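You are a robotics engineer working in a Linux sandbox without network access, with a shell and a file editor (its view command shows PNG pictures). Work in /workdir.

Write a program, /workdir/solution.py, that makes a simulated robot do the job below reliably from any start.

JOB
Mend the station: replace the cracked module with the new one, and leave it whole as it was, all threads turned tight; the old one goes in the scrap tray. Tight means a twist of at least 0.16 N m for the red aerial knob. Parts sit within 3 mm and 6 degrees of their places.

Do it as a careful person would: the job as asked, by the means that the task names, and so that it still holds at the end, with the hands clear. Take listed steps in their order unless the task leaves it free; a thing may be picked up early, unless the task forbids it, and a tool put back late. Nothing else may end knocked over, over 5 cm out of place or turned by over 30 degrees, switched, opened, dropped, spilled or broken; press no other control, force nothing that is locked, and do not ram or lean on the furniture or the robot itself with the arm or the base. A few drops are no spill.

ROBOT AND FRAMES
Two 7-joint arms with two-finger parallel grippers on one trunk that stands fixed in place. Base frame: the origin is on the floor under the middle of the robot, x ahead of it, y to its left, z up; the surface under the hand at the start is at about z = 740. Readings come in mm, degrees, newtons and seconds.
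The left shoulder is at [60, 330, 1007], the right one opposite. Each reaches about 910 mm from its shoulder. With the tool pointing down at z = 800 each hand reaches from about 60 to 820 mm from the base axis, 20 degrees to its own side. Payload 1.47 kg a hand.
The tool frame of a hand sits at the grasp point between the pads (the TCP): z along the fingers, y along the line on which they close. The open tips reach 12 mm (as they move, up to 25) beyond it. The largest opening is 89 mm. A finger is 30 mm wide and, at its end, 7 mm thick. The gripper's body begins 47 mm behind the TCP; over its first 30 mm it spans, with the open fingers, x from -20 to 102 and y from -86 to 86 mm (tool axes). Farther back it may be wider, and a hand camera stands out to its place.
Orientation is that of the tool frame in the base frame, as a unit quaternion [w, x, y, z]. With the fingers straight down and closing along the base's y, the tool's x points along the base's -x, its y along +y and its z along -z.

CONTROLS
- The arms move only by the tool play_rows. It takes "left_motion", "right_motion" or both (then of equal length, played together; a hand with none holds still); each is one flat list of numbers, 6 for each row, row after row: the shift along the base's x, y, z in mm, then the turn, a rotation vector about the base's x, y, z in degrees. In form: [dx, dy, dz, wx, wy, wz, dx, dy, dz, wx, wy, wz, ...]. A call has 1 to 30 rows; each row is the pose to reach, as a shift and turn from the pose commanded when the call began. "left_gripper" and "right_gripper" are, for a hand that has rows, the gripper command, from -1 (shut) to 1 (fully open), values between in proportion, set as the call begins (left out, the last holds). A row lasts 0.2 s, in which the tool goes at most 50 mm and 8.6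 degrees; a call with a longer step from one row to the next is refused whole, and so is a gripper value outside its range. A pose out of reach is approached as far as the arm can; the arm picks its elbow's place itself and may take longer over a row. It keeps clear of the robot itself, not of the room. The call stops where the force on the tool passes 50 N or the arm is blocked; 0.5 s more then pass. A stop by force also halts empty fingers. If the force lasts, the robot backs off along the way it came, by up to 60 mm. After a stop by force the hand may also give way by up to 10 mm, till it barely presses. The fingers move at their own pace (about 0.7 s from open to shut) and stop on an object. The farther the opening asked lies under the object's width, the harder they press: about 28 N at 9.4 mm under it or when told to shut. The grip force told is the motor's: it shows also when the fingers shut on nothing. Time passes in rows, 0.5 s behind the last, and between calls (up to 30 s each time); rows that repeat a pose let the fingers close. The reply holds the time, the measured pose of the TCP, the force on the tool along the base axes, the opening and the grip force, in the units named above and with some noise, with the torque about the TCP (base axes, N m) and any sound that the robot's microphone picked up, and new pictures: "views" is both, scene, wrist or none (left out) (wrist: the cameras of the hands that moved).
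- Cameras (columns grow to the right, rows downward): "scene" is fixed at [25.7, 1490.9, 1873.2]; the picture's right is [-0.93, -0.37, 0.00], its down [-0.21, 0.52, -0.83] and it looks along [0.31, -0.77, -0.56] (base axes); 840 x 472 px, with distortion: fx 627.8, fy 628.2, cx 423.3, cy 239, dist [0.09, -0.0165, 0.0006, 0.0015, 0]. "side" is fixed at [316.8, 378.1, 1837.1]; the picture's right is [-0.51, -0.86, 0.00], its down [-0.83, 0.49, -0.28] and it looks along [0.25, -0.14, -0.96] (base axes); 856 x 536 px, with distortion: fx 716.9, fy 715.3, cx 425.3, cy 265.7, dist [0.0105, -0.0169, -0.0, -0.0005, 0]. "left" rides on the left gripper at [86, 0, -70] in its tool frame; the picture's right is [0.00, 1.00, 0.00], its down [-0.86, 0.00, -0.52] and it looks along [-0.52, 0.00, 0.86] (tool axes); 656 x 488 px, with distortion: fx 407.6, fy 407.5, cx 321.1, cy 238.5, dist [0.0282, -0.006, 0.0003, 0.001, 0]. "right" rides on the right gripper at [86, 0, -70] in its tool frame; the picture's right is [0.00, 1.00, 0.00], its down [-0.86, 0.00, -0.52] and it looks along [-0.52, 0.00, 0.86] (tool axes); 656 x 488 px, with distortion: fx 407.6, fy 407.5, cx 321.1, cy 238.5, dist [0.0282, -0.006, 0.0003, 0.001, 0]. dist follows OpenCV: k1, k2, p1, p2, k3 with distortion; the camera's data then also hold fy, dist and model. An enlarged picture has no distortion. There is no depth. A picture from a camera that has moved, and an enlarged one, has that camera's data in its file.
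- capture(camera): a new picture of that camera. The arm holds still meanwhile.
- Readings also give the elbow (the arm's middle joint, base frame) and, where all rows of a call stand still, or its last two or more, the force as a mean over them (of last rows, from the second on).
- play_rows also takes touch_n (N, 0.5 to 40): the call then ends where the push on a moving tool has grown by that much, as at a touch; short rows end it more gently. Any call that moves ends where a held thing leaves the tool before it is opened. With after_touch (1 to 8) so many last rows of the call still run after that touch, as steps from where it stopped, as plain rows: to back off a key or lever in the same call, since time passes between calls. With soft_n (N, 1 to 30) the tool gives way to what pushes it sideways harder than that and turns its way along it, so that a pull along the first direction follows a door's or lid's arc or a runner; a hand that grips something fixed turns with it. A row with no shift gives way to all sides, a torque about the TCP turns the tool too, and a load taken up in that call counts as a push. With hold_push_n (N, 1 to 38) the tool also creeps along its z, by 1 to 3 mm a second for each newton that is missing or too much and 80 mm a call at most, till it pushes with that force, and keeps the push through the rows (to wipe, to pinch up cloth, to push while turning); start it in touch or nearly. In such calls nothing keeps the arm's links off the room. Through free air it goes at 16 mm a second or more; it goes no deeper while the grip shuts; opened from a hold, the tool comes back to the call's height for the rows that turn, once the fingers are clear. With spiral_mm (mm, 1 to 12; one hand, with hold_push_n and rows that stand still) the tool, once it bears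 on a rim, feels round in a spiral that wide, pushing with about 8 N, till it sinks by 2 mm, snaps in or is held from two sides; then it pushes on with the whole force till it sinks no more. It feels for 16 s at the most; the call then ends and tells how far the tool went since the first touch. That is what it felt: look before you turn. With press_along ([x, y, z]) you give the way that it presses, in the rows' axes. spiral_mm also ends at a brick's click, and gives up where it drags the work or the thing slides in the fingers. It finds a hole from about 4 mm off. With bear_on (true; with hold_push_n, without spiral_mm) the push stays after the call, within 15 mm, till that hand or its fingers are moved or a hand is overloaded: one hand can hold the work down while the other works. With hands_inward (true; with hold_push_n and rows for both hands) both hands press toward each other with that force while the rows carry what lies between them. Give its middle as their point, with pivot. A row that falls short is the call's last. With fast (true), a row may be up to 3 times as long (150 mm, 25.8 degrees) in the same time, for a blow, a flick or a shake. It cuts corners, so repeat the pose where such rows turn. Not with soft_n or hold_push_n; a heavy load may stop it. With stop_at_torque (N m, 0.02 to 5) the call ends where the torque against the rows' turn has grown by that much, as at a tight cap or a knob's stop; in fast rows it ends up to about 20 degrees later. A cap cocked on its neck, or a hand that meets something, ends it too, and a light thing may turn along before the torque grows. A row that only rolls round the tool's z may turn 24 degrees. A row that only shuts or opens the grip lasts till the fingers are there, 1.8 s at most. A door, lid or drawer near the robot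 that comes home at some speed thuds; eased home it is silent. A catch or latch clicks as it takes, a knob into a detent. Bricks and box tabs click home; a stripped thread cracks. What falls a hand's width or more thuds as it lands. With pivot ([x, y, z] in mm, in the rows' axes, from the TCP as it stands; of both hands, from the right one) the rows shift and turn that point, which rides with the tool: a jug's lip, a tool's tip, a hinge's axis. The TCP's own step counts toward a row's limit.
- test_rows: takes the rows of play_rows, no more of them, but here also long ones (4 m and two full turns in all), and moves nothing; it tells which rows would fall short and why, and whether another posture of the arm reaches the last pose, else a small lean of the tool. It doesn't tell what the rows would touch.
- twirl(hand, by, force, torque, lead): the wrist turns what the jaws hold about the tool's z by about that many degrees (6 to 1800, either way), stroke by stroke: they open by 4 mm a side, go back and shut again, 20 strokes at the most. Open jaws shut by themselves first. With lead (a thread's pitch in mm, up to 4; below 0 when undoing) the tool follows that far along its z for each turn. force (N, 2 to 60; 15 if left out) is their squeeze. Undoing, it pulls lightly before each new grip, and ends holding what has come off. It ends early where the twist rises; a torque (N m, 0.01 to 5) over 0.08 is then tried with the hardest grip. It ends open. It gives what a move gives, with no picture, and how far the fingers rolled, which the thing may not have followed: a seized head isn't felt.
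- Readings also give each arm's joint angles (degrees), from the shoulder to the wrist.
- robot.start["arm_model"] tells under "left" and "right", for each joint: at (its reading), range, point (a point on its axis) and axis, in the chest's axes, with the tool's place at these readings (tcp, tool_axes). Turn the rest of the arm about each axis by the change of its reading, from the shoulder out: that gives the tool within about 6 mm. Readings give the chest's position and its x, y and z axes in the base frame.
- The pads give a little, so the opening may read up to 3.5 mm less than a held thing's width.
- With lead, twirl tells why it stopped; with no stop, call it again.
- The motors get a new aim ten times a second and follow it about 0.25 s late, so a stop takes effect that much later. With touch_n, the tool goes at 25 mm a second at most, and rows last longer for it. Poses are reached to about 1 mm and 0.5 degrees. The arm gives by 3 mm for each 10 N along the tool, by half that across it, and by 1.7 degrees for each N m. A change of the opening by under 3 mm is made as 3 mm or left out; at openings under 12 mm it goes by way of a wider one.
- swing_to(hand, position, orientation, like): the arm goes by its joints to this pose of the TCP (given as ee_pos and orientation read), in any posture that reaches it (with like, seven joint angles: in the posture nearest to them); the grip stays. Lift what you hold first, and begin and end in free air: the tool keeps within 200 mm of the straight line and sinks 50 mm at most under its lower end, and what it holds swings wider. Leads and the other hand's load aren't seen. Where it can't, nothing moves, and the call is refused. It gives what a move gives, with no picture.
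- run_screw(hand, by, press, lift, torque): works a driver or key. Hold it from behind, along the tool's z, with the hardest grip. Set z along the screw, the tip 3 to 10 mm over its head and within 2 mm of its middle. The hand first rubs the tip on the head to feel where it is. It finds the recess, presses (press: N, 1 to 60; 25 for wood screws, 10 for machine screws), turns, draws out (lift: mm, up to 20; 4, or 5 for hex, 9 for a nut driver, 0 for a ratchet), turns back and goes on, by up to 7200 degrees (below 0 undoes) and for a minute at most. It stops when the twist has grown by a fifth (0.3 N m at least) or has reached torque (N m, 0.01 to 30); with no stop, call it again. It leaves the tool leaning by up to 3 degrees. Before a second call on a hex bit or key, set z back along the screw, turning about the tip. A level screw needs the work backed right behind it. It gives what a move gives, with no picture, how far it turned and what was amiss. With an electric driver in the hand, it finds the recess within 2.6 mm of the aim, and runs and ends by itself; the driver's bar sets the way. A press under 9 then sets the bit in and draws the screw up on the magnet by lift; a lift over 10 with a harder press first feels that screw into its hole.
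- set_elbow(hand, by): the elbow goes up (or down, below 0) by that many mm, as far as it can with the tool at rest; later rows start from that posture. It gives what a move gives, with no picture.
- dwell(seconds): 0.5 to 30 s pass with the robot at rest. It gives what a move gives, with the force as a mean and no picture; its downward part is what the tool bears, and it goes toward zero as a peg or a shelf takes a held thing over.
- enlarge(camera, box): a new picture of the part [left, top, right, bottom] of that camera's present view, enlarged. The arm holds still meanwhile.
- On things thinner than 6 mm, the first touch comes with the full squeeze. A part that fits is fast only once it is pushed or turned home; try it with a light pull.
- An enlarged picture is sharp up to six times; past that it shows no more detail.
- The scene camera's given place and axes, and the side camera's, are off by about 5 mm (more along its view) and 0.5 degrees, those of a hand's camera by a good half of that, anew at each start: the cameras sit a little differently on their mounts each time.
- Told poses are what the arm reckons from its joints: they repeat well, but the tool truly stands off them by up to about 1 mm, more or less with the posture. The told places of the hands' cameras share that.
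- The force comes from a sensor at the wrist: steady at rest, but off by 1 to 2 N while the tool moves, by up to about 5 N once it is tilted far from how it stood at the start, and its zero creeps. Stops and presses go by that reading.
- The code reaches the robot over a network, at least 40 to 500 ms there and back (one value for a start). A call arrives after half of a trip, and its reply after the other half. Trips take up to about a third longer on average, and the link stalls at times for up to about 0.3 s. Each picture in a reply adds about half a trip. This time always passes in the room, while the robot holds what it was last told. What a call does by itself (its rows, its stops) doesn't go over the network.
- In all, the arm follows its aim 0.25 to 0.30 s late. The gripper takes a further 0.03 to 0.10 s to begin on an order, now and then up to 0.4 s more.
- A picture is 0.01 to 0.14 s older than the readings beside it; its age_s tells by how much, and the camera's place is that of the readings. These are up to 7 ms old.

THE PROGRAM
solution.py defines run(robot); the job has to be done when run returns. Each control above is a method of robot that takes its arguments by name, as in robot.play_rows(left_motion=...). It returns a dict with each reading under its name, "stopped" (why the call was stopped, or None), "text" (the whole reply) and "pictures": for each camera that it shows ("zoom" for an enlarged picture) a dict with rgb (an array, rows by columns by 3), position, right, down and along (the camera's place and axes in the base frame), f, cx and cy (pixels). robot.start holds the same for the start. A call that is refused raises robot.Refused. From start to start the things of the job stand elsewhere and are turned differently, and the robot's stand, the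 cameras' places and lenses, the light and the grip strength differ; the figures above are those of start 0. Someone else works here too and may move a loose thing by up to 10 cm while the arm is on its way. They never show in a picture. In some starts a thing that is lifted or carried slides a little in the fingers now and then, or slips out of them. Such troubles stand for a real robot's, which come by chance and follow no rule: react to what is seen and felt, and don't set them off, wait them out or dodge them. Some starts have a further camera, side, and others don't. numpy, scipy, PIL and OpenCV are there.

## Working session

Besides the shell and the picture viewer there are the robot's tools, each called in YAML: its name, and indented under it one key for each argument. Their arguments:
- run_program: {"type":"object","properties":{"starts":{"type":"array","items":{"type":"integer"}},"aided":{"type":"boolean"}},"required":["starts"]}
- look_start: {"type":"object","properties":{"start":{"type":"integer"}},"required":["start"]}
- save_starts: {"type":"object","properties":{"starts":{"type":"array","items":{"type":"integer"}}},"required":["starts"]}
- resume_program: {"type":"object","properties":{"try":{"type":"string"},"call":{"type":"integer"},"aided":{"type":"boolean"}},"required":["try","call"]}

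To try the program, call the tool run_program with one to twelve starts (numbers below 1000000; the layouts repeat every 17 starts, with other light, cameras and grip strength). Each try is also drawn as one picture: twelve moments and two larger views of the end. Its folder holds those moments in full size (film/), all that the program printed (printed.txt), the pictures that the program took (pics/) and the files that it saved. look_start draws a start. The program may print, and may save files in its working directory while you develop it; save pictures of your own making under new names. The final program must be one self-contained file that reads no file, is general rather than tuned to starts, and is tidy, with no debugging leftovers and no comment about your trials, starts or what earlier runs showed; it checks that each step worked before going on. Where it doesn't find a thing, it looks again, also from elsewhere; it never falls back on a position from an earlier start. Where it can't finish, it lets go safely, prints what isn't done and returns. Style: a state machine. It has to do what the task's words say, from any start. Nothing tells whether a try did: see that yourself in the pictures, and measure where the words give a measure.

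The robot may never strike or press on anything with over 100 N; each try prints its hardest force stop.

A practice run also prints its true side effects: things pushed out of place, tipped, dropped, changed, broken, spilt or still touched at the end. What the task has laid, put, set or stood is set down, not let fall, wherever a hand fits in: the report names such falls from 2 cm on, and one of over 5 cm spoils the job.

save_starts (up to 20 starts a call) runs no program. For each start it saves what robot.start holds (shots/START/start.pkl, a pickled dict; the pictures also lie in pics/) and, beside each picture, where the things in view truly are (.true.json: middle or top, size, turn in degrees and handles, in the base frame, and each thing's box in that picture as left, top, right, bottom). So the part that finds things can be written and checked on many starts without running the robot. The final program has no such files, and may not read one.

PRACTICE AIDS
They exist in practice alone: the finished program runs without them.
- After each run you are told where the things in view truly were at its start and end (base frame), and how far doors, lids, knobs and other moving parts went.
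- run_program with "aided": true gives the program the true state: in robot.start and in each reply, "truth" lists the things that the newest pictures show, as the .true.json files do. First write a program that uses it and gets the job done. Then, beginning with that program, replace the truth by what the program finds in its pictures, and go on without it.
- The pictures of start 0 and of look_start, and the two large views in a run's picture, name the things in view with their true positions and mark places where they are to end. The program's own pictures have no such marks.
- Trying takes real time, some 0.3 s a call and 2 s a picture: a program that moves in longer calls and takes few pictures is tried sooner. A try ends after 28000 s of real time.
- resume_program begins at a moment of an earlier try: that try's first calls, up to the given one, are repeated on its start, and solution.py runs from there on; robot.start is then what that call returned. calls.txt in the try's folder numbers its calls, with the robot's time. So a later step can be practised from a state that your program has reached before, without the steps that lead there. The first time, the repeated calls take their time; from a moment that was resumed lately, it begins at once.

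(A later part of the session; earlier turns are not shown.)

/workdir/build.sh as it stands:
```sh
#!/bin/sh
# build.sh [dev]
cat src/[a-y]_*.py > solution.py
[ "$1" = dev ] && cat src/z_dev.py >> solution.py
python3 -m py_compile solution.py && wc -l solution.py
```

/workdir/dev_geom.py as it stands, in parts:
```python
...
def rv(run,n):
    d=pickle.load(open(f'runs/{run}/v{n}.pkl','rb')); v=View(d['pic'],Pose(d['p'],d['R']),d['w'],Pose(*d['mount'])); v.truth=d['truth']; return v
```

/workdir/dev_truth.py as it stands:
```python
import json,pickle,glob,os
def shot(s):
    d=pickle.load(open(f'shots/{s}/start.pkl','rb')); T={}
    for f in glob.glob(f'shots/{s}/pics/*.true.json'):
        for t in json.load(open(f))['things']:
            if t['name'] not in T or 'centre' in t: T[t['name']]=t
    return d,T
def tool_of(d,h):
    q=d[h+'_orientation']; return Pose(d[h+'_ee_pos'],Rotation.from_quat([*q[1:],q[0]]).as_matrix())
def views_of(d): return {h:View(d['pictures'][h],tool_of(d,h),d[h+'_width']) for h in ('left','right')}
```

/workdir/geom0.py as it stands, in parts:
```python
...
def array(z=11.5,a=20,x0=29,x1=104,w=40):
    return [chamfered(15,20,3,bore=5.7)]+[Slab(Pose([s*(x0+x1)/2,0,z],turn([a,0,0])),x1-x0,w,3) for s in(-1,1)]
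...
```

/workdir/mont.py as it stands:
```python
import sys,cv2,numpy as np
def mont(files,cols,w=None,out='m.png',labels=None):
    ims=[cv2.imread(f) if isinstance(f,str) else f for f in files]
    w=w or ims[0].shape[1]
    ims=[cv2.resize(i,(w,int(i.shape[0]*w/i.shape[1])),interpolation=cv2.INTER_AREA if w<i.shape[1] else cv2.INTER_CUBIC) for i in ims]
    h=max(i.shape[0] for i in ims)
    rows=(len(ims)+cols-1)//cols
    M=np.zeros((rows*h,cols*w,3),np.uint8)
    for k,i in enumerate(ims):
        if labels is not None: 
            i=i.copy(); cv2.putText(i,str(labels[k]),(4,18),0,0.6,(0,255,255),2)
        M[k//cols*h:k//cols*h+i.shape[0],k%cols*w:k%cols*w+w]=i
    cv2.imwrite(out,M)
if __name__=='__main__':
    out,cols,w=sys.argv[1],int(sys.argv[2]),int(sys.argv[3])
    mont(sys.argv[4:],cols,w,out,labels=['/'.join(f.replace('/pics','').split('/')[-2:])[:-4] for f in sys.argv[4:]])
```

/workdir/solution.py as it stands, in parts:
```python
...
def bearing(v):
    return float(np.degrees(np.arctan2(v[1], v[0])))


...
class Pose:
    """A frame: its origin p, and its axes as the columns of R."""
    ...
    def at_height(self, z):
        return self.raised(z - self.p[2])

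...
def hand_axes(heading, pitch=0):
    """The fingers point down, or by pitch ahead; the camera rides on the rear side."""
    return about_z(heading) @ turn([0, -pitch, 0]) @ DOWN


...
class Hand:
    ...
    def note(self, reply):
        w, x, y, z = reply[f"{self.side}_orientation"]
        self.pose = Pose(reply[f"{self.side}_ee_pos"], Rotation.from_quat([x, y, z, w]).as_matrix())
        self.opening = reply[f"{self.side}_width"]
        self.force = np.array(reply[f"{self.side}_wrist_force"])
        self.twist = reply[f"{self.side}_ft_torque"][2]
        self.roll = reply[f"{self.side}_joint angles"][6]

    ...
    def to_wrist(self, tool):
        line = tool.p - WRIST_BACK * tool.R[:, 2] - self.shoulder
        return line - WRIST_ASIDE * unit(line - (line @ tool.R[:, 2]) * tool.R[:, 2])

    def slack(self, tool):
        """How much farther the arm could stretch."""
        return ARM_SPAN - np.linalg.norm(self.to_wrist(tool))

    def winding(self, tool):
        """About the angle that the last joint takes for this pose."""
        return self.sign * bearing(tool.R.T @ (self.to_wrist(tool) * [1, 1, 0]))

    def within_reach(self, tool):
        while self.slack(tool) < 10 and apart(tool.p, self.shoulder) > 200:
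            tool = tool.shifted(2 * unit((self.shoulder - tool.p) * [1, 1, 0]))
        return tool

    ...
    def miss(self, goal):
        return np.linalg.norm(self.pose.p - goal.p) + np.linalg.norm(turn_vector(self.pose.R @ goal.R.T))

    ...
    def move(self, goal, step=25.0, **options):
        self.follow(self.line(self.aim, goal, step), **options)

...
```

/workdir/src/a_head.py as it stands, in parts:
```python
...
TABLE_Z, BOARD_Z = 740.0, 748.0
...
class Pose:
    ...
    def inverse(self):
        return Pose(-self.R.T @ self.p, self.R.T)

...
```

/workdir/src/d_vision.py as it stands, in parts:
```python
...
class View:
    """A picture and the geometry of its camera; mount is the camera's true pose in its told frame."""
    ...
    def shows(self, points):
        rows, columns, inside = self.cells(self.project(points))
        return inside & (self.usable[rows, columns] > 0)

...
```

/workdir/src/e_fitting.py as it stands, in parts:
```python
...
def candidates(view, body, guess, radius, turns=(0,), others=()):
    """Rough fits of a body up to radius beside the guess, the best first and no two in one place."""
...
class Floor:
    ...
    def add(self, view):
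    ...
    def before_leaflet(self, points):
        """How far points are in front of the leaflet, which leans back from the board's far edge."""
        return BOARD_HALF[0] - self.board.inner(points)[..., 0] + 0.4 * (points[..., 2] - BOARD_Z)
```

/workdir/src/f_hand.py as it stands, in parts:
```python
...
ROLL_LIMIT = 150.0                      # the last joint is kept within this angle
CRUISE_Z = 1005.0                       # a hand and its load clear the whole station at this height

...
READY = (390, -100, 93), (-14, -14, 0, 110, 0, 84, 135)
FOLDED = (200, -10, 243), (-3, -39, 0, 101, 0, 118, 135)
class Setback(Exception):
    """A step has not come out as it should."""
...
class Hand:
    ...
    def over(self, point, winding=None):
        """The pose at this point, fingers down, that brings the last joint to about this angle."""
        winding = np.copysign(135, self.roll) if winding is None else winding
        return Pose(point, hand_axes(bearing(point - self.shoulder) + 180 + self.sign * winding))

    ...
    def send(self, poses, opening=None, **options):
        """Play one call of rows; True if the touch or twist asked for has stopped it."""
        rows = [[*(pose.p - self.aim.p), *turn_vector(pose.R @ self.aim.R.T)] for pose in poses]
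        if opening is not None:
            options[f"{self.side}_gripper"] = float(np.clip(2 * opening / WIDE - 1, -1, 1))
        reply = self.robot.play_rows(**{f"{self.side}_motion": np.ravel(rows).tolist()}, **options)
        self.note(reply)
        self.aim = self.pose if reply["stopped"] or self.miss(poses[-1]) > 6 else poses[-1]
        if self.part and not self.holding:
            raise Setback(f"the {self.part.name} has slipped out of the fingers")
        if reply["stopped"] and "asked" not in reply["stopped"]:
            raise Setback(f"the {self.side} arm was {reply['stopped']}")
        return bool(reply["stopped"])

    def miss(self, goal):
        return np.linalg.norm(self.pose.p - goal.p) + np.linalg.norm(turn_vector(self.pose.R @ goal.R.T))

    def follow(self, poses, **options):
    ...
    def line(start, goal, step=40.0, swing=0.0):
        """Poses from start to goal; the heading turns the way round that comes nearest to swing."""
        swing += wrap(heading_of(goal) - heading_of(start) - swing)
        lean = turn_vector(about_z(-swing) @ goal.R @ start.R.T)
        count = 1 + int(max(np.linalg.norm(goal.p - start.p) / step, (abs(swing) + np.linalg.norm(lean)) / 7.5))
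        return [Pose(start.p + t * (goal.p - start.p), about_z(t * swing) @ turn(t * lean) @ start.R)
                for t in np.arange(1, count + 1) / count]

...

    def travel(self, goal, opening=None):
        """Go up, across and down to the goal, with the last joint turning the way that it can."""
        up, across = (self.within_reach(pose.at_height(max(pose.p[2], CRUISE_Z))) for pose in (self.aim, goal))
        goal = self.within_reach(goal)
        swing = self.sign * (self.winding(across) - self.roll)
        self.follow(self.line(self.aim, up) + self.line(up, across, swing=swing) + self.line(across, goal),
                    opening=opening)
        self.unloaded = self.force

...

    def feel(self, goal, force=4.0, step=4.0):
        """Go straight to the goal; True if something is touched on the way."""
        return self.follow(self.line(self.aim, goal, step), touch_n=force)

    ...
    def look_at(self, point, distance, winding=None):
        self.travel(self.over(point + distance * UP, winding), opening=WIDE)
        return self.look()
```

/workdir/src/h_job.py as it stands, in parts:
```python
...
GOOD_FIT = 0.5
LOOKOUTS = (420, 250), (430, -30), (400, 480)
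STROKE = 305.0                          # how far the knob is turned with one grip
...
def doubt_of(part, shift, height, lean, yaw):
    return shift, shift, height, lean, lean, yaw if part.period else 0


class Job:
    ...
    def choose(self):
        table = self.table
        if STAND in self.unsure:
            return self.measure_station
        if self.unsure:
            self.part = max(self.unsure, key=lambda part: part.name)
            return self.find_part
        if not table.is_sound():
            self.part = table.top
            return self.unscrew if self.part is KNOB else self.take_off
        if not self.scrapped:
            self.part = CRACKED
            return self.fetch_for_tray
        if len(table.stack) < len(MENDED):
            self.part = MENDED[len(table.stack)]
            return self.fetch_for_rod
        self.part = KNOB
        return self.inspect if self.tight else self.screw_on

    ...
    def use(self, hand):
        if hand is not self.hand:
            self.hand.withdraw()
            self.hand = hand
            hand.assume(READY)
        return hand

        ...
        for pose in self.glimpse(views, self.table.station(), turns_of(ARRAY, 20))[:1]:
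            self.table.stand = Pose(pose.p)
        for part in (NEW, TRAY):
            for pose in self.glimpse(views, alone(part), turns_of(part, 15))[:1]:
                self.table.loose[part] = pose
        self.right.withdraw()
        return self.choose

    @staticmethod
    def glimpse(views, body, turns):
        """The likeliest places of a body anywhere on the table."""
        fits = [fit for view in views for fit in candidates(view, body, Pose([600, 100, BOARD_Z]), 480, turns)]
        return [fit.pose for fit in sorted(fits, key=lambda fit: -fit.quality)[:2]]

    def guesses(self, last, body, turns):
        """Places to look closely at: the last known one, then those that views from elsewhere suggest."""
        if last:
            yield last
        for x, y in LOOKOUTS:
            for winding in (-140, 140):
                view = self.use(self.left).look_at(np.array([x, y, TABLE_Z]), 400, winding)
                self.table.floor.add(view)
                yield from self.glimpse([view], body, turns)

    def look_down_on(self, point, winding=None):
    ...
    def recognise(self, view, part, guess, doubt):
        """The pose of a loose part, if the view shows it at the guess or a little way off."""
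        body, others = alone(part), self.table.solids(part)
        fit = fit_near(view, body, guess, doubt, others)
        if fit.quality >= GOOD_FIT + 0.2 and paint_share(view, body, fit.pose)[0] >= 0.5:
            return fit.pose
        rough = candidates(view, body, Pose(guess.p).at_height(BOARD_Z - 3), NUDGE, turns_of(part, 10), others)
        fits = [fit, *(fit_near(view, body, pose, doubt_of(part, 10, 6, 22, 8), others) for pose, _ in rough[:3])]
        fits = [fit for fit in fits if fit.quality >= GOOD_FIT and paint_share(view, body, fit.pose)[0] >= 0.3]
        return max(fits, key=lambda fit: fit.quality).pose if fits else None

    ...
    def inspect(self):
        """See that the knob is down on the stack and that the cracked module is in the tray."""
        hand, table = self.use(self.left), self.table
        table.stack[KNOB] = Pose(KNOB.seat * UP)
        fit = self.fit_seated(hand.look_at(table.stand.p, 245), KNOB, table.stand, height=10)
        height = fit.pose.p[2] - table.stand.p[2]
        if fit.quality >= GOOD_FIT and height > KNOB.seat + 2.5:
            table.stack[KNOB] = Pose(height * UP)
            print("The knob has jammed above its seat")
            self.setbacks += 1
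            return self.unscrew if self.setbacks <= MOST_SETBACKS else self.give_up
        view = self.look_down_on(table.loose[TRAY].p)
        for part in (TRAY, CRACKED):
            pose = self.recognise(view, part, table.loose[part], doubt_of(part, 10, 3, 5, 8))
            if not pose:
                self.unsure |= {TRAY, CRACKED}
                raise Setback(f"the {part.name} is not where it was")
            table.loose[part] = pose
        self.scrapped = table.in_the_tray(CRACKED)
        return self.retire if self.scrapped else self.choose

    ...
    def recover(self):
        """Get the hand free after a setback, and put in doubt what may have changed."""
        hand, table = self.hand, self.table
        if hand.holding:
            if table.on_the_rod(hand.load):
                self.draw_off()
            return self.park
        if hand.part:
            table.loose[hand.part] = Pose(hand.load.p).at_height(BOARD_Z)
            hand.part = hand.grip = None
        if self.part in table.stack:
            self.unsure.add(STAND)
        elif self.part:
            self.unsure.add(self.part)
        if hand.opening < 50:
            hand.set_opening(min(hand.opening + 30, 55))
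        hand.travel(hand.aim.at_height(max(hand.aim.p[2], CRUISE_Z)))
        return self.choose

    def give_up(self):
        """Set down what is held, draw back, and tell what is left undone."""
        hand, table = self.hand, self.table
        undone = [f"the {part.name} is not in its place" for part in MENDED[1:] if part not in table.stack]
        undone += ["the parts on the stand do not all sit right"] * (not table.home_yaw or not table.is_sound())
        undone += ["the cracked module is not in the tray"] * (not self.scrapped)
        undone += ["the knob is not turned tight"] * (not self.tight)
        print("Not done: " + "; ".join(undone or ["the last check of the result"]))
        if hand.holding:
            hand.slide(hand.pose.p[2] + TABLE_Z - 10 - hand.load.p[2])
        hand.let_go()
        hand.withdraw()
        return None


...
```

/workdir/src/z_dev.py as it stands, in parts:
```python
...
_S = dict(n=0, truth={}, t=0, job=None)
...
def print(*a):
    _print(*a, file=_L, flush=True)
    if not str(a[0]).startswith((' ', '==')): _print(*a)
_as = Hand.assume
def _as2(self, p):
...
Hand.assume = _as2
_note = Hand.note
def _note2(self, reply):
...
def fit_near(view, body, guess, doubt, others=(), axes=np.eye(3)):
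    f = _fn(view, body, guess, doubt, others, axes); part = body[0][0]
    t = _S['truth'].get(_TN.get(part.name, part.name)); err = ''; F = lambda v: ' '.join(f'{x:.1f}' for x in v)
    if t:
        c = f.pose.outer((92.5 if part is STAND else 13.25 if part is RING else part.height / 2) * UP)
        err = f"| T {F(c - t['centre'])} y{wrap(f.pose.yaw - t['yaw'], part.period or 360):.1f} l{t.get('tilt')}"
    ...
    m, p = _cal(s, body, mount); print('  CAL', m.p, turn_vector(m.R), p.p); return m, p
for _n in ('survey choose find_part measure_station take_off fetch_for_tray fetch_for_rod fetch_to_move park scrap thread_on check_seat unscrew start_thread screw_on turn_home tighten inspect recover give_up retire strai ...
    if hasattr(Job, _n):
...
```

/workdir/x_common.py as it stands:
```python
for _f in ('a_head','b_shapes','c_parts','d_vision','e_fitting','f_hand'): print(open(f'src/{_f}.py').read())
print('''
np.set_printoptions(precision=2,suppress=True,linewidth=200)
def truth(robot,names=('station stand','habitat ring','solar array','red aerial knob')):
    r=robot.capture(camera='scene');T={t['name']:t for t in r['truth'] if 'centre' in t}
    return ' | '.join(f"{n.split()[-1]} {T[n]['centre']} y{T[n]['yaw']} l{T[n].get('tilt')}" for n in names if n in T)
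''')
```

```bash
cd /workdir && python3 x_common.py > solution.py; cat >> solution.py <<'E'

def run(robot):
    h = Hand(robot, 'left')
    h.move(h.aim.at_height(1055))
    rng = np.random.default_rng(1)
    t0 = robot.dwell(seconds=0.5)['t']
    for i in range(40):
        pitch = rng.choice([0, 0, 30, 35])
        while True:
            p = np.array([rng.uniform(340, 720), rng.uniform(-180, 500), 1055])
            pose = Pose(p, hand_axes(rng.uniform(0, 360), pitch))
            if abs(h.winding(pose)) < 150 and h.slack(pose.at_height(800)) > 10: break
        pose = h.within_reach(pose)
        like = [-h.sign * bearing(h.to_wrist(pose)), 20, 0, 90, 0, 70, h.winding(pose)]
        try:
            r = robot.swing_to(hand='left', position=pose.p.tolist(), like=like, orientation=np.roll(Rotation.from_matrix(pose.R).as_quat(), 1).tolist())
            h.note(r)
            print(pose.p.astype(int), pitch, int(like[0]), int(like[6]), 's', int(h.slack(pose)), np.array(r['left_joint angles']).astype(int), f"dt {r['t'] - t0:.1f} miss {h.miss(pose):.1f} w{h.opening}", r['stopped'] or ''); t0 = r['t']
        except robot.Refused as e:
            print(pose.p.astype(int), pitch, int(like[0]), int(like[6]), 's', int(h.slack(pose)), 'REFUSED', str(e)[:150])
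E
```

```text
(no output)
```

resume_program:
  try: "025_start3"
  call: 114
  aided: true

```text
start 3: the program ran to its end; ended at 393 s after 42 calls; force stops 0; side effects: st cracked is still touched; picture: runs/027_start3/film.png
truly, at the start (base frame, mm): station stand middle [606.0, 121.0, 840.0], turned -67.0 degrees; engine module middle [606.0, 121.0, 795.0], turned -67.0 degrees; new module middle [477.0, -34.0, 765.0], turned 28.0 degrees; habitat ring middle [606.0, 121.0, 859.0], turned -67.0 degrees; crew module middle [606.0, 121.0, 889.0], turned -67.0 degrees; solar array middle [606.0, 121.0, 912.0], turned -67.0 degrees; red aerial knob middle [606.0, 121.0, 938.0], turned -67.0 degrees; cracked module middle [606.0, 121.0, 826.0], turned -67.0 degrees; scrap tray top [621.0, -122.0, 752.0], turned -87.0 degrees
truly, at the end (base frame, mm): station stand middle [606.0, 121.0, 840.0], turned -67.0 degrees; engine module middle [606.0, 121.0, 795.0], turned -67.0 degrees; new module middle [477.0, -34.0, 765.0], turned 28.0 degrees; habitat ring middle [606.0, 295.0, 762.0], turned -67.0 degrees; crew module middle [350.0, 55.0, 753.0], turned -67.0 degrees; solar array middle [380.0, 265.0, 750.0], turned -67.0 degrees; red aerial knob middle [409.0, 113.0, 756.0], turned -102.0 degrees; cracked module middle [614.0, 72.0, 1033.0], turned -84.0 degrees; scrap tray top [621.0, -122.0, 752.0], turned -87.0 degrees; station board middle [642.0, 169.0, 744.0], turned -87.0 degrees; scrap tray middle [621.0, -122.0, 761.0], turned -87.0 degrees; station leaflet middle [942.0, 164.0, 873.0], turned -91.0 degrees
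1 [ 31   4 -13  97   0  78 109] dt 2.1 miss 0.6 w44.8 
[ 396  377 1055] 35 -29 41 s 193 [ -1  -8 -22 113  20 100  42] dt 2.2 miss 1.1 w44.8 
[ 412  365 1055] 35 23 -88 s 309 [ 18 -31  -2 137 -37  74 -83] dt 3.3 miss 0.8 w44.8 
[ 370  401 1055] 35 -46 84 s 331 [-39 -39   1 142  36  77  83] dt 4.1 miss 0.8 w44.8 
[ 519    6 1055] 35 46 -125 s 202 REFUSED it found no way there; nothing moved
[ 585  309 1055] 35 -14 103 s 195 [ 18  -2 -28 112  36  60  95] dt 2.3 miss 1.1 w44.8 
[ 421  254 1055] 35 -15 93 s 310 [ -9 -31   1 138  37  69  89] dt 1.7 miss 0.5 w44.8 
[ 664  112 1055] 0 19 51 s 10 [18 41  3 43 -1 95 52] dt 2.9 miss 1.0 w44.8 
[ 595  444 1055] 35 -29 88 s 135 [-32  10   6  96  35  74  82] dt 2.3 miss 1.2 w44.8 
[ 676  269 1055] 0 5 -85 s 30 REFUSED it found no way there; nothing moved
[ 460  290 1055] 30 27 -88 s 253 [ 17 -19   4 126 -30  72 -85] dt 4.4 miss 1.0 w44.8 
[ 500 -107 1055] 35 29 80 s 40 REFUSED it found no way there; nothing moved
[ 552  272 1055] 35 12 -15 s 10 [ 15  42 -10  42  -4 128 -20] dt 2.7 miss 0.7 w44.8 
[ 669  249 1055] 0 7 119 s 34 [  9  30  -2  61   1  88 118] dt 3.6 miss 0.6 w44.8 
[ 546  -46 1055] 0 37 -143 s 34 [  27   31   16   60   -9   89 -139] dt 6.0 miss 0.6 w44.8 
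[ 432   -5 1055] 0 41 -111 s 131 [  26    4   16   97   -1   78 -110] dt 1.7 miss 0.8 w44.8 
[ 629  294 1055] 35 17 -112 s 172 [  32    4  -19  106  -34   55 -103] dt 2.3 miss 1.9 w44.5 
[ 482  106 1055] 0 27 87 s 149 [ 33   0  -5 102   0  77  87] dt 5.5 miss 0.5 w44.5 
[ 562  390 1055] 30 -22 62 s 97 [-23  15   5  85  25  93  61] dt 2.6 miss 1.0 w44.5 
[ 478  124 1055] 0 26 -21 s 159 [ 18  -2   7 105   0  77 -21] dt 3.2 miss 0.8 w44.5 
[ 417   12 1055] 0 41 -25 s 150 [ 26   0  15 102   0  77 -25] dt 1.2 miss 0.9 w44.5 
[ 634  357 1055] 0 -2 90 s 69 [-1 20 -1 76  0 83 90] dt 3.1 miss 1.0 w44.5 
[ 369  152 1055] 30 51 -55 s 214 [ 45 -12   1 117 -24  92 -53] dt 3.7 miss 0.7 w44.5 
[ 390  164 1055] 30 4 104 s 312 [  8 -33   2 139  32  64 102] dt 3.9 miss 0.7 w44.5 
[ 632  177 1055] 35 30 -95 s 111 [ 31  16  -5  89 -34  71 -89] dt 4.6 miss 0.9 w44.5 
[ 663  108 1055] 0 20 -53 s 10 [ 21  42  -3  41   2  96 -54] dt 2.2 miss 0.9 w44.5 
[ 387  318 1055] 30 30 -82 s 304 [ 23 -33  -1 137 -31  78 -82] dt 2.7 miss 0.7 w44.5 
[ 488  482 1055] 35 -27 20 s 52 [-45  27  27  69   3 117  29] dt 3.0 miss 0.7 w44.5 
[ 697  -43 1055] 35 35 -143 s 60 REFUSED it found no way there; nothing moved
[ 613   71 1055] 30 12 66 s 10 [  4  46  23  41  12 103  75] dt 2.1 miss 1.7 w44.5
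```

```bash
cd /workdir && head -12 runs/027_start3/printed.txt | cut -c1-200 | grep -v truth | tail -9;  sed 's/  */ /g' runs/025_start2/log.txt | grep -E 'fit v[0-9]+ (new|scrap)' | cut -c1-150 | head; for s in 1 3; do sed 's/  */ /g' runs/025_start$s/log.txt | grep -E 'fit v[0-9]+ (new|scrap)' | cut -c1-150 | head -6; done; sed 's/  */ /g' runs/025_start2/log.txt | grep -B3 -A8 -m1 Setback | cut -c1-200; cat dev_geom.py
```

```text
[ 455  128 1055] 35 49 -83 s 218 REFUSED it found no way there; nothing moved
[ 417   -1 1055] 0 42 132 s 142 REFUSED it found no way there; nothing moved
[ 701  312 1055] 0 1 16 s 11 REFUSED it found no way there; nothing moved
[ 401  479 1055] 35 -16 -13 s 116 REFUSED it found no way there; nothing moved
[ 384  243 1055] 0 14 114 s 256 [ 13 -27   1 128   0  79 113] dt 4.6 miss 1.0 w44.8 
[ 507 -130 1055] 0 45 96 s 10 [46 40  0 44  0 94 96] dt 2.6 miss 0.9 w44.8 
[ 662  223 1055] 30 22 -66 s 10 REFUSED it found no way there; nothing moved
[ 533  167 1055] 0 18 110 s 131 [ 31   4 -13  97   0  78 109] dt 2.1 miss 0.6 w44.8 
[ 396  377 1055] 35 -29 41 s 193 [ -1  -8 -22 113  20 100  42] dt 2.2 miss 1.1 w44.8 
 fit v8 scrap1 q0.90 p1.0 @572.3 -13.1 743.0 y91.6 l0.7 mv 2.3 3.9 -5.0 r -0.1 0.7 1.6 | T 1.5 -1.1 -5.0 y-0.4 l0
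 fit v9 new1 q0.44 p0.0 @990.1 358.7 756.4 y1.2 l29.5 mv 23.2 7.0 8.4 r -10.1 -27.7 -1.3 | T 601.9 328.2 13.8 y34.2 l0
 fit v9 new1 q0.29 p1.0 @921.7 317.3 740.5 y0.3 l9.7 mv -1.2 3.9 -4.5 r 4.3 8.7 -0.1 | T 545.7 281.8 0.2 y33.3 l0
 fit v9 new1 q0.28 p1.0 @1011.8 464.5 742.8 y0.6 l22.4 mv -3.8 8.6 -2.2 r 21.1 7.5 -0.7 | T 635.3 423.3 1.3 y33.6 l0
 fit v9 new1 q0.38 p0.9 @984.8 445.8 740.9 y-0.2 l14.8 mv 8.3 4.6 -4.1 r 0.8 -14.8 -0.1 | T 600.7 411.5 0.2 y32.8 l0
 fit v11 new1 q0.50 p0.8 @815.0 219.4 755.1 y-0.5 l12.4 mv -8.0 2.4 7.1 r 4.0 -11.7 -0.1 | T 432.0 184.1 14.7 y32.5 l0
 fit v11 new1 q0.58 p1.0 @824.7 221.4 757.9 y-0.8 l26.9 mv 20.1 9.4 12.9 r 6.4 -26.1 0.7 | T 436.9 185.2 15.8 y32.2 l0
 fit v11 new1 q0.32 p1.0 @906.0 259.5 746.1 y-0.3 l17.8 mv 7.3 2.1 1.1 r 4.5 -17.2 0.4 | T 521.1 224.0 5.2 y32.7 l0
 fit v11 new1 q0.32 p1.0 @697.7 185.0 749.5 y0.2 l15.1 mv -10.1 -1.0 4.5 r -3.5 14.7 0.6 | T 323.7 152.2 8.8 y33.2 l0
 fit v26 scrap1 q0.93 p0.9 @565.1 -16.4 745.0 y91.9 l0.3 mv -7.2 -3.3 2.0 r -0.1 -0.9 0.3 | T -5.0 -4.4 -3.0 y-0.1 l0
 fit v8 scrap1 q0.92 p1.0 @565.5 -141.6 747.7 y89.6 l1.5 mv 1.2 8.2 -0.3 r -1.0 1.1 -0.4 | T -0.3 1.7 -0.3 y0.6 l0
 fit v9 new1 q0.67 p1.0 @565.8 -19.2 748.5 y0.0 l0.4 mv 4.8 -2.2 0.5 r 0.4 -0.1 0.0 | T -1.2 0.7 0.5 y-91.0 l0
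 fit v9 new1 q0.67 p1.0 @565.8 -19.2 748.5 y0.0 l0.4 mv -0.9 2.1 3.5 r 0.4 -0.1 0.0 | T -1.2 0.7 0.5 y-91.0 l0
 fit v9 new1 q0.37 p1.0 @519.5 30.9 745.1 y-0.1 l13.1 mv -0.7 -7.8 0.1 r -13.0 1.2 -0.0 | T -47.1 55.4 -3.5 y-91.1 l0
 fit v9 new1 q0.33 p1.0 @521.3 -44.4 751.1 y-0.3 l22.0 mv 1.4 -20.5 6.1 r -22.0 0.9 -0.1 | T -45.4 -16.9 1.7 y-91.3 l0
 fit v29 scrap1 q0.92 p0.9 @568.1 -142.3 744.9 y90.0 l1.2 mv 2.6 -0.8 -2.8 r 1.1 0.0 0.3 | T 2.3 0.7 -3.1 y1.0 l0
 fit v8 scrap1 q0.82 p1.0 @620.7 -121.9 744.9 y92.9 l5.2 mv 3.3 4.0 -3.1 r -5.2 0.1 2.9 | T -0.3 1.3 -3.2 y-0.1 l0
 fit v9 new1 q0.62 p1.0 @481.9 -31.8 747.2 y-0.1 l14.3 mv 7.9 3.2 -0.8 r 0.9 -14.3 -0.0 | T -0.1 1.9 1.6 y-28.1 l14
 fit v9 new1 q0.61 p1.0 @481.9 -31.8 747.2 y-0.2 l14.3 mv 7.6 0.3 2.2 r 0.9 -14.3 -0.1 | T -0.1 1.9 1.6 y-28.2 l14
 fit v9 new1 q0.31 p1.0 @606.8 29.4 746.7 y0.3 l17.5 mv 6.9 -1.9 1.7 r -2.3 -17.4 -0.0 | T 123.8 64.2 0.7 y-27.7 l14
 fit v9 new1 q0.25 p1.0 @527.0 -49.1 746.6 y-0.3 l15.2 mv 3.2 0.2 1.6 r 1.8 -15.1 -0.0 | T 44.8 -15.7 0.9 y-28.3 l14
 #123 l3 @571.7 -11.8 840.7 e 0.1 0.2 0.2 h-140 j59 s52 w60.8 P -0.1 0.0 -0.7 T-0.03 
== fetch_for_rod new module t=326 call 123
== fetch_to_move new module t=326 call 123
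Setback in fetch_to_move: no hand can get at the new module
== recover new module t=326 call 123
 #124 l7 @571.0 -12.0 1005.2 e -0.6 0.0 0.2 h-140 j68 s17 w60.8 P -0.2 -0.1 -0.4 T-0.04 
== find_part new module t=328 call 124
 #125 l20 @739.4 233.6 948.7 e -0.2 0.1 0.8 h-53 j133 s10 w88.8 P 0.2 -0.3 0.9 T-0.02 
 view 27 (call 126) crack modul [567, -16, 772, -66, 0]
 fit v27 new1 q0.59 p1.0 @824.2 219.8 757.7 y0.9 l24.5 mv -0.5 -1.6 -0.3 r -3.6 1.7 0.0 | T 436.9 184.7 15.9 y33.9 l0
 fit v27 new1 q0.49 p0.9 @828.3 204.0 744.8 y-0.0 l0.9 mv -0.1 -0.9 -0.2 r -0.5 0.7 -0.0 | T 449.6 170.2 4.8 y33.0 l0
 fit v27 new1 q0.30 p1.0 @926.9 304.8 744.5 y0.0 l1.9 mv 0.8 0.0 -0.5 r -0.1 -1.9 0.0 | T 547.3 270.8 4.5 y33.0 l0
import glob as _g
for _f in sorted(_g.glob('src/[a-e]_*.py')): exec(open(_f).read())
np.set_printoptions(precision=2,suppress=True,linewidth=200)
exec(open('dev_truth.py').read())
from mont import mont
import time
def load(f,mount=None):
    d=pickle.load(open(glob.glob('runs/%s_*/%s.pkl'%tuple(f.split('/')))[0],'rb')); return View(d['pic'],Pose(d['p'],d['R']),d['w'],mount)
def draw(view,pts,scale=1,im=None):
    im=cv2.resize(view.rgb[:,:,::-1].copy(),None,fx=scale,fy=scale,interpolation=cv2.INTER_CUBIC) if im is None else im
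    for u in view.project(pts): cv2.circle(im,tuple(np.rint(((u+.5)*scale-.5)*8).astype(int)),6,(0,255,0),-1,cv2.LINE_AA,3)
    return im
def rv(run,n):
    d=pickle.load(open(f'runs/{run}/v{n}.pkl','rb')); v=View(d['pic'],Pose(d['p'],d['R']),d['w'],Pose(*d['mount'])); v.truth=d['truth']; return v
```

```bash
cd /workdir && cat > /tmp/a.py <<'E'
exec(open('dev_geom.py').read())
ims=[rv('025_start2',n).rgb[:,:,::-1] for n in (1,2,10,11)]
cv2.imwrite('v/a.png',np.vstack([np.hstack(ims[:2]),np.hstack(ims[2:])]))
E
python3 /tmp/a.py; cat dev_truth.py; cat mont.py
```

```text
import json,pickle,glob,os
def shot(s):
    d=pickle.load(open(f'shots/{s}/start.pkl','rb')); T={}
    for f in glob.glob(f'shots/{s}/pics/*.true.json'):
        for t in json.load(open(f))['things']:
            if t['name'] not in T or 'centre' in t: T[t['name']]=t
    return d,T
def tool_of(d,h):
    q=d[h+'_orientation']; return Pose(d[h+'_ee_pos'],Rotation.from_quat([*q[1:],q[0]]).as_matrix())
def views_of(d): return {h:View(d['pictures'][h],tool_of(d,h),d[h+'_width']) for h in ('left','right')}
import sys,cv2,numpy as np
def mont(files,cols,w=None,out='m.png',labels=None):
    ims=[cv2.imread(f) if isinstance(f,str) else f for f in files]
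    w=w or ims[0].shape[1]
    ims=[cv2.resize(i,(w,int(i.shape[0]*w/i.shape[1])),interpolation=cv2.INTER_AREA if w<i.shape[1] else cv2.INTER_CUBIC) for i in ims]
    h=max(i.shape[0] for i in ims)
    rows=(len(ims)+cols-1)//cols
    M=np.zeros((rows*h,cols*w,3),np.uint8)
    for k,i in enumerate(ims):
        if labels is not None: 
            i=i.copy(); cv2.putText(i,str(labels[k]),(4,18),0,0.6,(0,255,255),2)
        M[k//cols*h:k//cols*h+i.shape[0],k%cols*w:k%cols*w+w]=i
    cv2.imwrite(out,M)
if __name__=='__main__':
    out,cols,w=sys.argv[1],int(sys.argv[2]),int(sys.argv[3])
    mont(sys.argv[4:],cols,w,out,labels=['/'.join(f.replace('/pics','').split('/')[-2:])[:-4] for f in sys.argv[4:]])
```

View /workdir/v/a.png

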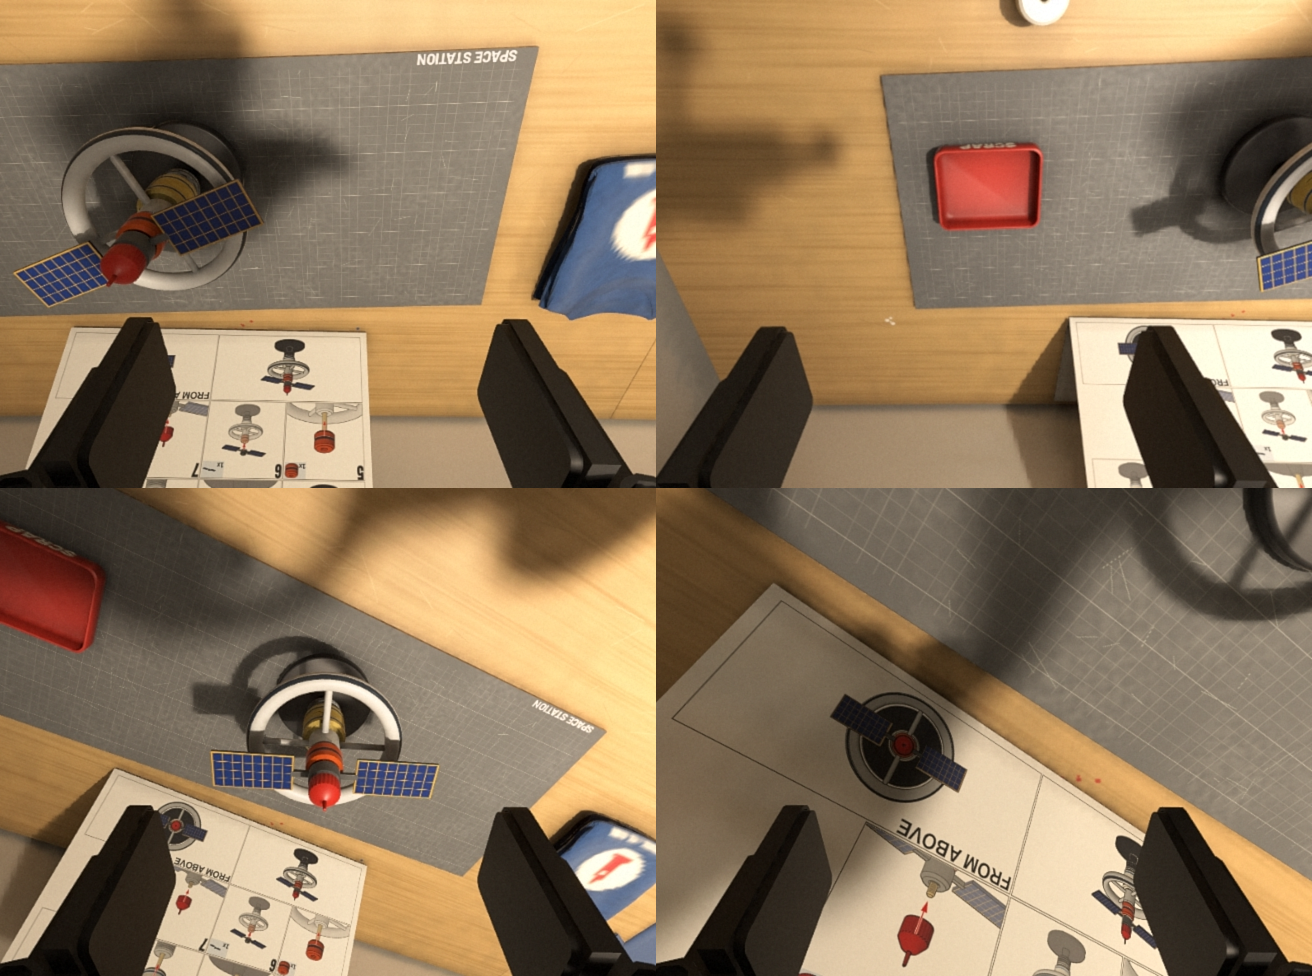

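```bash
cd /workdir && python3 - <<'E'
s=open('src/f_hand.py').read()
old=s[s.index("    def travel(self, goal, opening=None):"):s.index("    def feel(self")]
new='''    def swing(self, goal, joints):
        """Go by the joints, to the posture nearest to the given one."""
        quaternion = np.roll(Rotation.from_matrix(goal.R).as_quat(), 1)
        self.arrive(self.robot.swing_to(hand=self.side, position=goal.p.tolist(), orientation=quaternion.tolist(),
                                        like=[float(angle) for angle in joints]), goal)

    def cross(self, goal, splits=3):
        """Swing through free air to a posture with the elbow up; a way that is refused is halved."""
        try:
            self.swing(goal, [-self.sign * bearing(self.to_wrist(goal)), 20, 0, 90, 0, 70, self.winding(goal)])
        except self.robot.Refused:
            way = self.line(self.aim, goal, swing=self.sign * (self.winding(goal) - self.roll))
            if splits and len(way) > 2:
                self.cross(self.within_reach(way[len(way) // 2 - 1]), splits - 1)
                self.cross(goal, splits - 1)
            else:
                self.follow(way)

    def rise(self, opening=None):
        if self.aim.p[2] < CRUISE_Z - 1 or opening:
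            self.move(self.within_reach(self.aim.at_height(max(self.aim.p[2], CRUISE_Z))), step=40, opening=opening)

    def travel(self, goal, opening=None):
        """Go up, across and down to the goal, or as near to it as the arm reaches."""
        self.rise(opening)
        self.cross(self.within_reach(goal.at_height(max(goal.p[2], CRUISE_Z))))
        self.move(self.within_reach(goal), step=40)
        self.unloaded = self.force

    def assume(self, posture):
        point, joints = (np.array(values, float) for values in posture)
        point[1] *= self.sign
        joints[::2] *= self.sign
        goal = self.over(self.shoulder + point, joints[6])
        if posture is READY:
            self.cross(goal)
        else:
            self.swing(goal, joints)

    def withdraw(self):
        self.rise()
        self.assume(READY)
        self.assume(FOLDED)

'''
s=s.replace(old,new)
old=s[s.index("        reply = self.robot.play_rows(**"):s.index("    def miss(self")]
new='''        return self.arrive(self.robot.play_rows(**{f"{self.side}_motion": np.ravel(rows).tolist()}, **options),
                           poses[-1])

    def arrive(self, reply, goal):
        self.note(reply)
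        self.aim = self.pose if reply["stopped"] or self.miss(goal) > 6 else goal
        if self.part and not self.holding:
            raise Setback(f"the {self.part.name} has slipped out of the fingers")
        if reply["stopped"] and "asked" not in reply["stopped"]:
            raise Setback(f"the {self.side} arm was {reply['stopped']}")
        return bool(reply["stopped"])

'''
s=s.replace(old,new)
s=s.replace("CRUISE_Z = 1005.0                       # a hand and its load clear the whole station at this height",
"CRUISE_Z = 1055.0                       # a hand and its load swing clear of the station at this height")
open('src/f_hand.py','w').write(s)
s=open('src/z_dev.py').read()
old=s[s.index("_as = Hand.assume"):s.index("_note = Hand.note")]
new='''_as = Hand.swing
def _as2(self, g, j):
    try: _as(self, g, j)
    except self.robot.Refused: print('  swing refused'); raise
    finally: r = _S['reply']; print(f"  #{_S['calls']} swing {self.side[0]} @{self.pose.p.astype(int)} m{self.miss(g):.1f} J{[int(a) for a in r[self.side + '_joint angles']]} w{self.opening}", r['stopped'] or '', [l for l in r['text'].split('\\n') if l.startswith(('sound', 'heard'))] or '')
Hand.swing = _as2
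'''
s=s.replace(old,new)
open('src/z_dev.py','w').write(s)
E
cat > /tmp/a.py <<'E'
exec(open('dev_geom.py').read()); exec(open('src/f_hand.py').read())
import types
d,T=shot(0)
h=Hand(types.SimpleNamespace(start=d),'left')
v0=views_of(d)['left']; rel=h.pose.inverse()@v0.told
def view_at(tool):
    c=tool@rel; pic=dict(d['pictures']['left']); pic.update(position=c.p,right=c.R[:,0],down=c.R[:,1],along=c.R[:,2]); return View(pic,tool,89)
xs=np.arange(290,800,30); ys=np.arange(620,-420,-20)
P=np.array([[[x,y,760] for y in ys] for x in xs],float)
def cov(L):
    out=np.full(P.shape[:2],'.')
    for k,(x,y,z,w) in list(enumerate(L))[::-1]:
        v=view_at(h.within_reach(h.over(np.array([x,y,z],float),w)))
        ok=np.all([v.shows(P+o) for o in ([30,0,0],[-30,0,0],[0,30,0],[0,-30,0])],0)
        out[ok]=str(k)
    for x,r in zip(xs[::-1],out[::-1]): print(x,''.join(r))
    print()
cov([(520,20,1130,0),(520,330,1130,0),(430,-30,1140,140),(420,300,1140,-140)])
cov([(500,30,1130,35),(520,330,1130,0),(450,-60,1130,-140),(420,300,1140,-140),(420,300,1140,140)])
E
python3 /tmp/a.py
```

```text
770 333333333333333333333333333.......222222222222......
740 333333333333333333333333333....22222222222222.......
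710 333333333333333333330333333..2222222222222222.......
680 3333333333333333330000033333..2222222222222222...222
650 3333333333333330000000000333..2222222222222222222222
620 3333333333333000000000000000..2222222222222222222222
590 3333333333300000000000000000002222222222222222222222
560 3111111110000000000000000000000022222222222222222222
530 1111111000000000000000000000000000222222222222222222
500 1111000000000000000000000000000000002222222222222222
470 1100000000000000000000000000000000000002222222222222
440 0010000111111000000000000000000000000000022222222222
410 1111111111111100000000000000000000000000000222222222
380 1111111111111000000000000000000000000000000222222222
350 1111111111110000000000000000000000000000000222222222
320 1111111111100000000000000000000000000000000222222222
290 1111111111000000000000000000000000000000002222222222

770 3333333333333332222233333222222222222222222222444444
740 3333333333333332222223332222222222222222222222444444
710 3333333333333333222222222222222222222222222222244442
680 3333333333333333222222222222222222222222222222222222
650 3333333333333333322222222222222222222222222222222222
620 3333333333333333322222222222222222222222222222222222
590 3333333333333333332222222222222222222222222222222222
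560 3111111111111111111111111111122222222222222222222222
530 1111111111111111000000000000000000000000000002222222
500 111111111111111000000000000000000000000000000222222.
470 11111111111111100000000000000000000000000000002222..
440 11111111111111000000000000000000000000000000000222..
410 1111111111111100000000000000000000000000000000022...
380 111111111111100000000000000000000000000000000000....
350 1111111111110000000000000000000000000000000000000...
320 1111111111110000000000000000000000000000000000000...
290 11111111111000000000000000000000000000000000000000..
```

```bash
cd /workdir && python3 - <<'E'
s=open('src/h_job.py').read()
s=s.replace("LOOKOUTS = (420, 250), (430, -30), (400, 480)","LOOKOUTS = (520, 20, 0), (430, -30, 140), (420, 300, -140), (520, 330, 0), (450, -60, -140)    # x, y, winding")
s=s.replace('''    @staticmethod
    def glimpse(views, body, turns):
        """The likeliest places of a body anywhere on the table."""
        fits = [fit for view in views for fit in candidates(view, body, Pose([600, 100, BOARD_Z]), 480, turns)]
        return [fit.pose for fit in sorted(fits, key=lambda fit: -fit.quality)[:2]]
''','''    def likeliest(self, fits):
        """The poses of these fits, the best first, without those on the drawings of the leaflet."""
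        poses = [fit.pose for fit in sorted(fits, key=lambda fit: -fit.quality)]
        return [pose for pose in poses if self.table.floor.before_leaflet(pose.p) > 0]

    def glimpse(self, views, body, turns):
        """The likeliest places of a body anywhere on the table."""
        middle = Pose([600, 100, BOARD_Z])
        return self.likeliest(fit for view in views for fit in candidates(view, body, middle, 480, turns))[:2]
''')
s=s.replace('''        for x, y in LOOKOUTS:
            for winding in (-140, 140):
                view = self.use(self.left).look_at(np.array([x, y, TABLE_Z]), 400, winding)
                self.table.floor.add(view)
                yield from self.glimpse([view], body, turns)
''','''        for x, y, winding in LOOKOUTS:
            view = self.use(self.left).look_at(np.array([x, y, TABLE_Z]), 395, winding)
            self.table.floor.add(view)
            yield from self.glimpse([view], body, turns)
''')
s=s.replace('''        fits = [fit, *(fit_near(view, body, pose, doubt_of(part, 10, 6, 22, 8), others) for pose, _ in rough[:3])]
''','''        fits = [fit, *(fit_near(view, body, pose, doubt_of(part, 10, 6, 22, 8), others)
                       for pose in self.likeliest(rough)[:3])]
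''')
s=s.replace("        hand.travel(hand.aim.at_height(max(hand.aim.p[2], CRUISE_Z)))\n","        hand.rise()\n")
open('src/h_job.py','w').write(s)
E
./build.sh dev; cat > summ.py <<'E'
import sys,glob,re
# brief summary of a batch: python3 summ.py NNN
for d in sorted(glob.glob(f'runs/{sys.argv[1]}_*'),key=lambda d:int(d.split('start')[1])):
    L=open(d+'/log.txt').read().split('\n'); out=[]
    for l in L:
        m=re.match(r'== (\w+) ?(\w*).* t=(\d+) call (\d+)',l)
        if m: out.append(f"{m[1][:9]}{':'+m[2][:2] if m[1] in ('find_part','take_off','fetch_for_rod','fetch_to_move') else ''}")
        elif l.startswith(('Setback','Not done','The knob has','Trace')): out.append('['+l[:90]+']')
    s=' '.join(out)
    for a,b in (('take_off','off'),('fetch_for','get'),('thread_on check_sea','on'),('measure_s','meas'),('find_part','find'),('start_thr turn_home tighten','screw')): s=s.replace(a,b)
    print(d[5:],'refused',sum('swing refused' in l for l in L),s[:900])
E
```

```text
1654 solution.py
```

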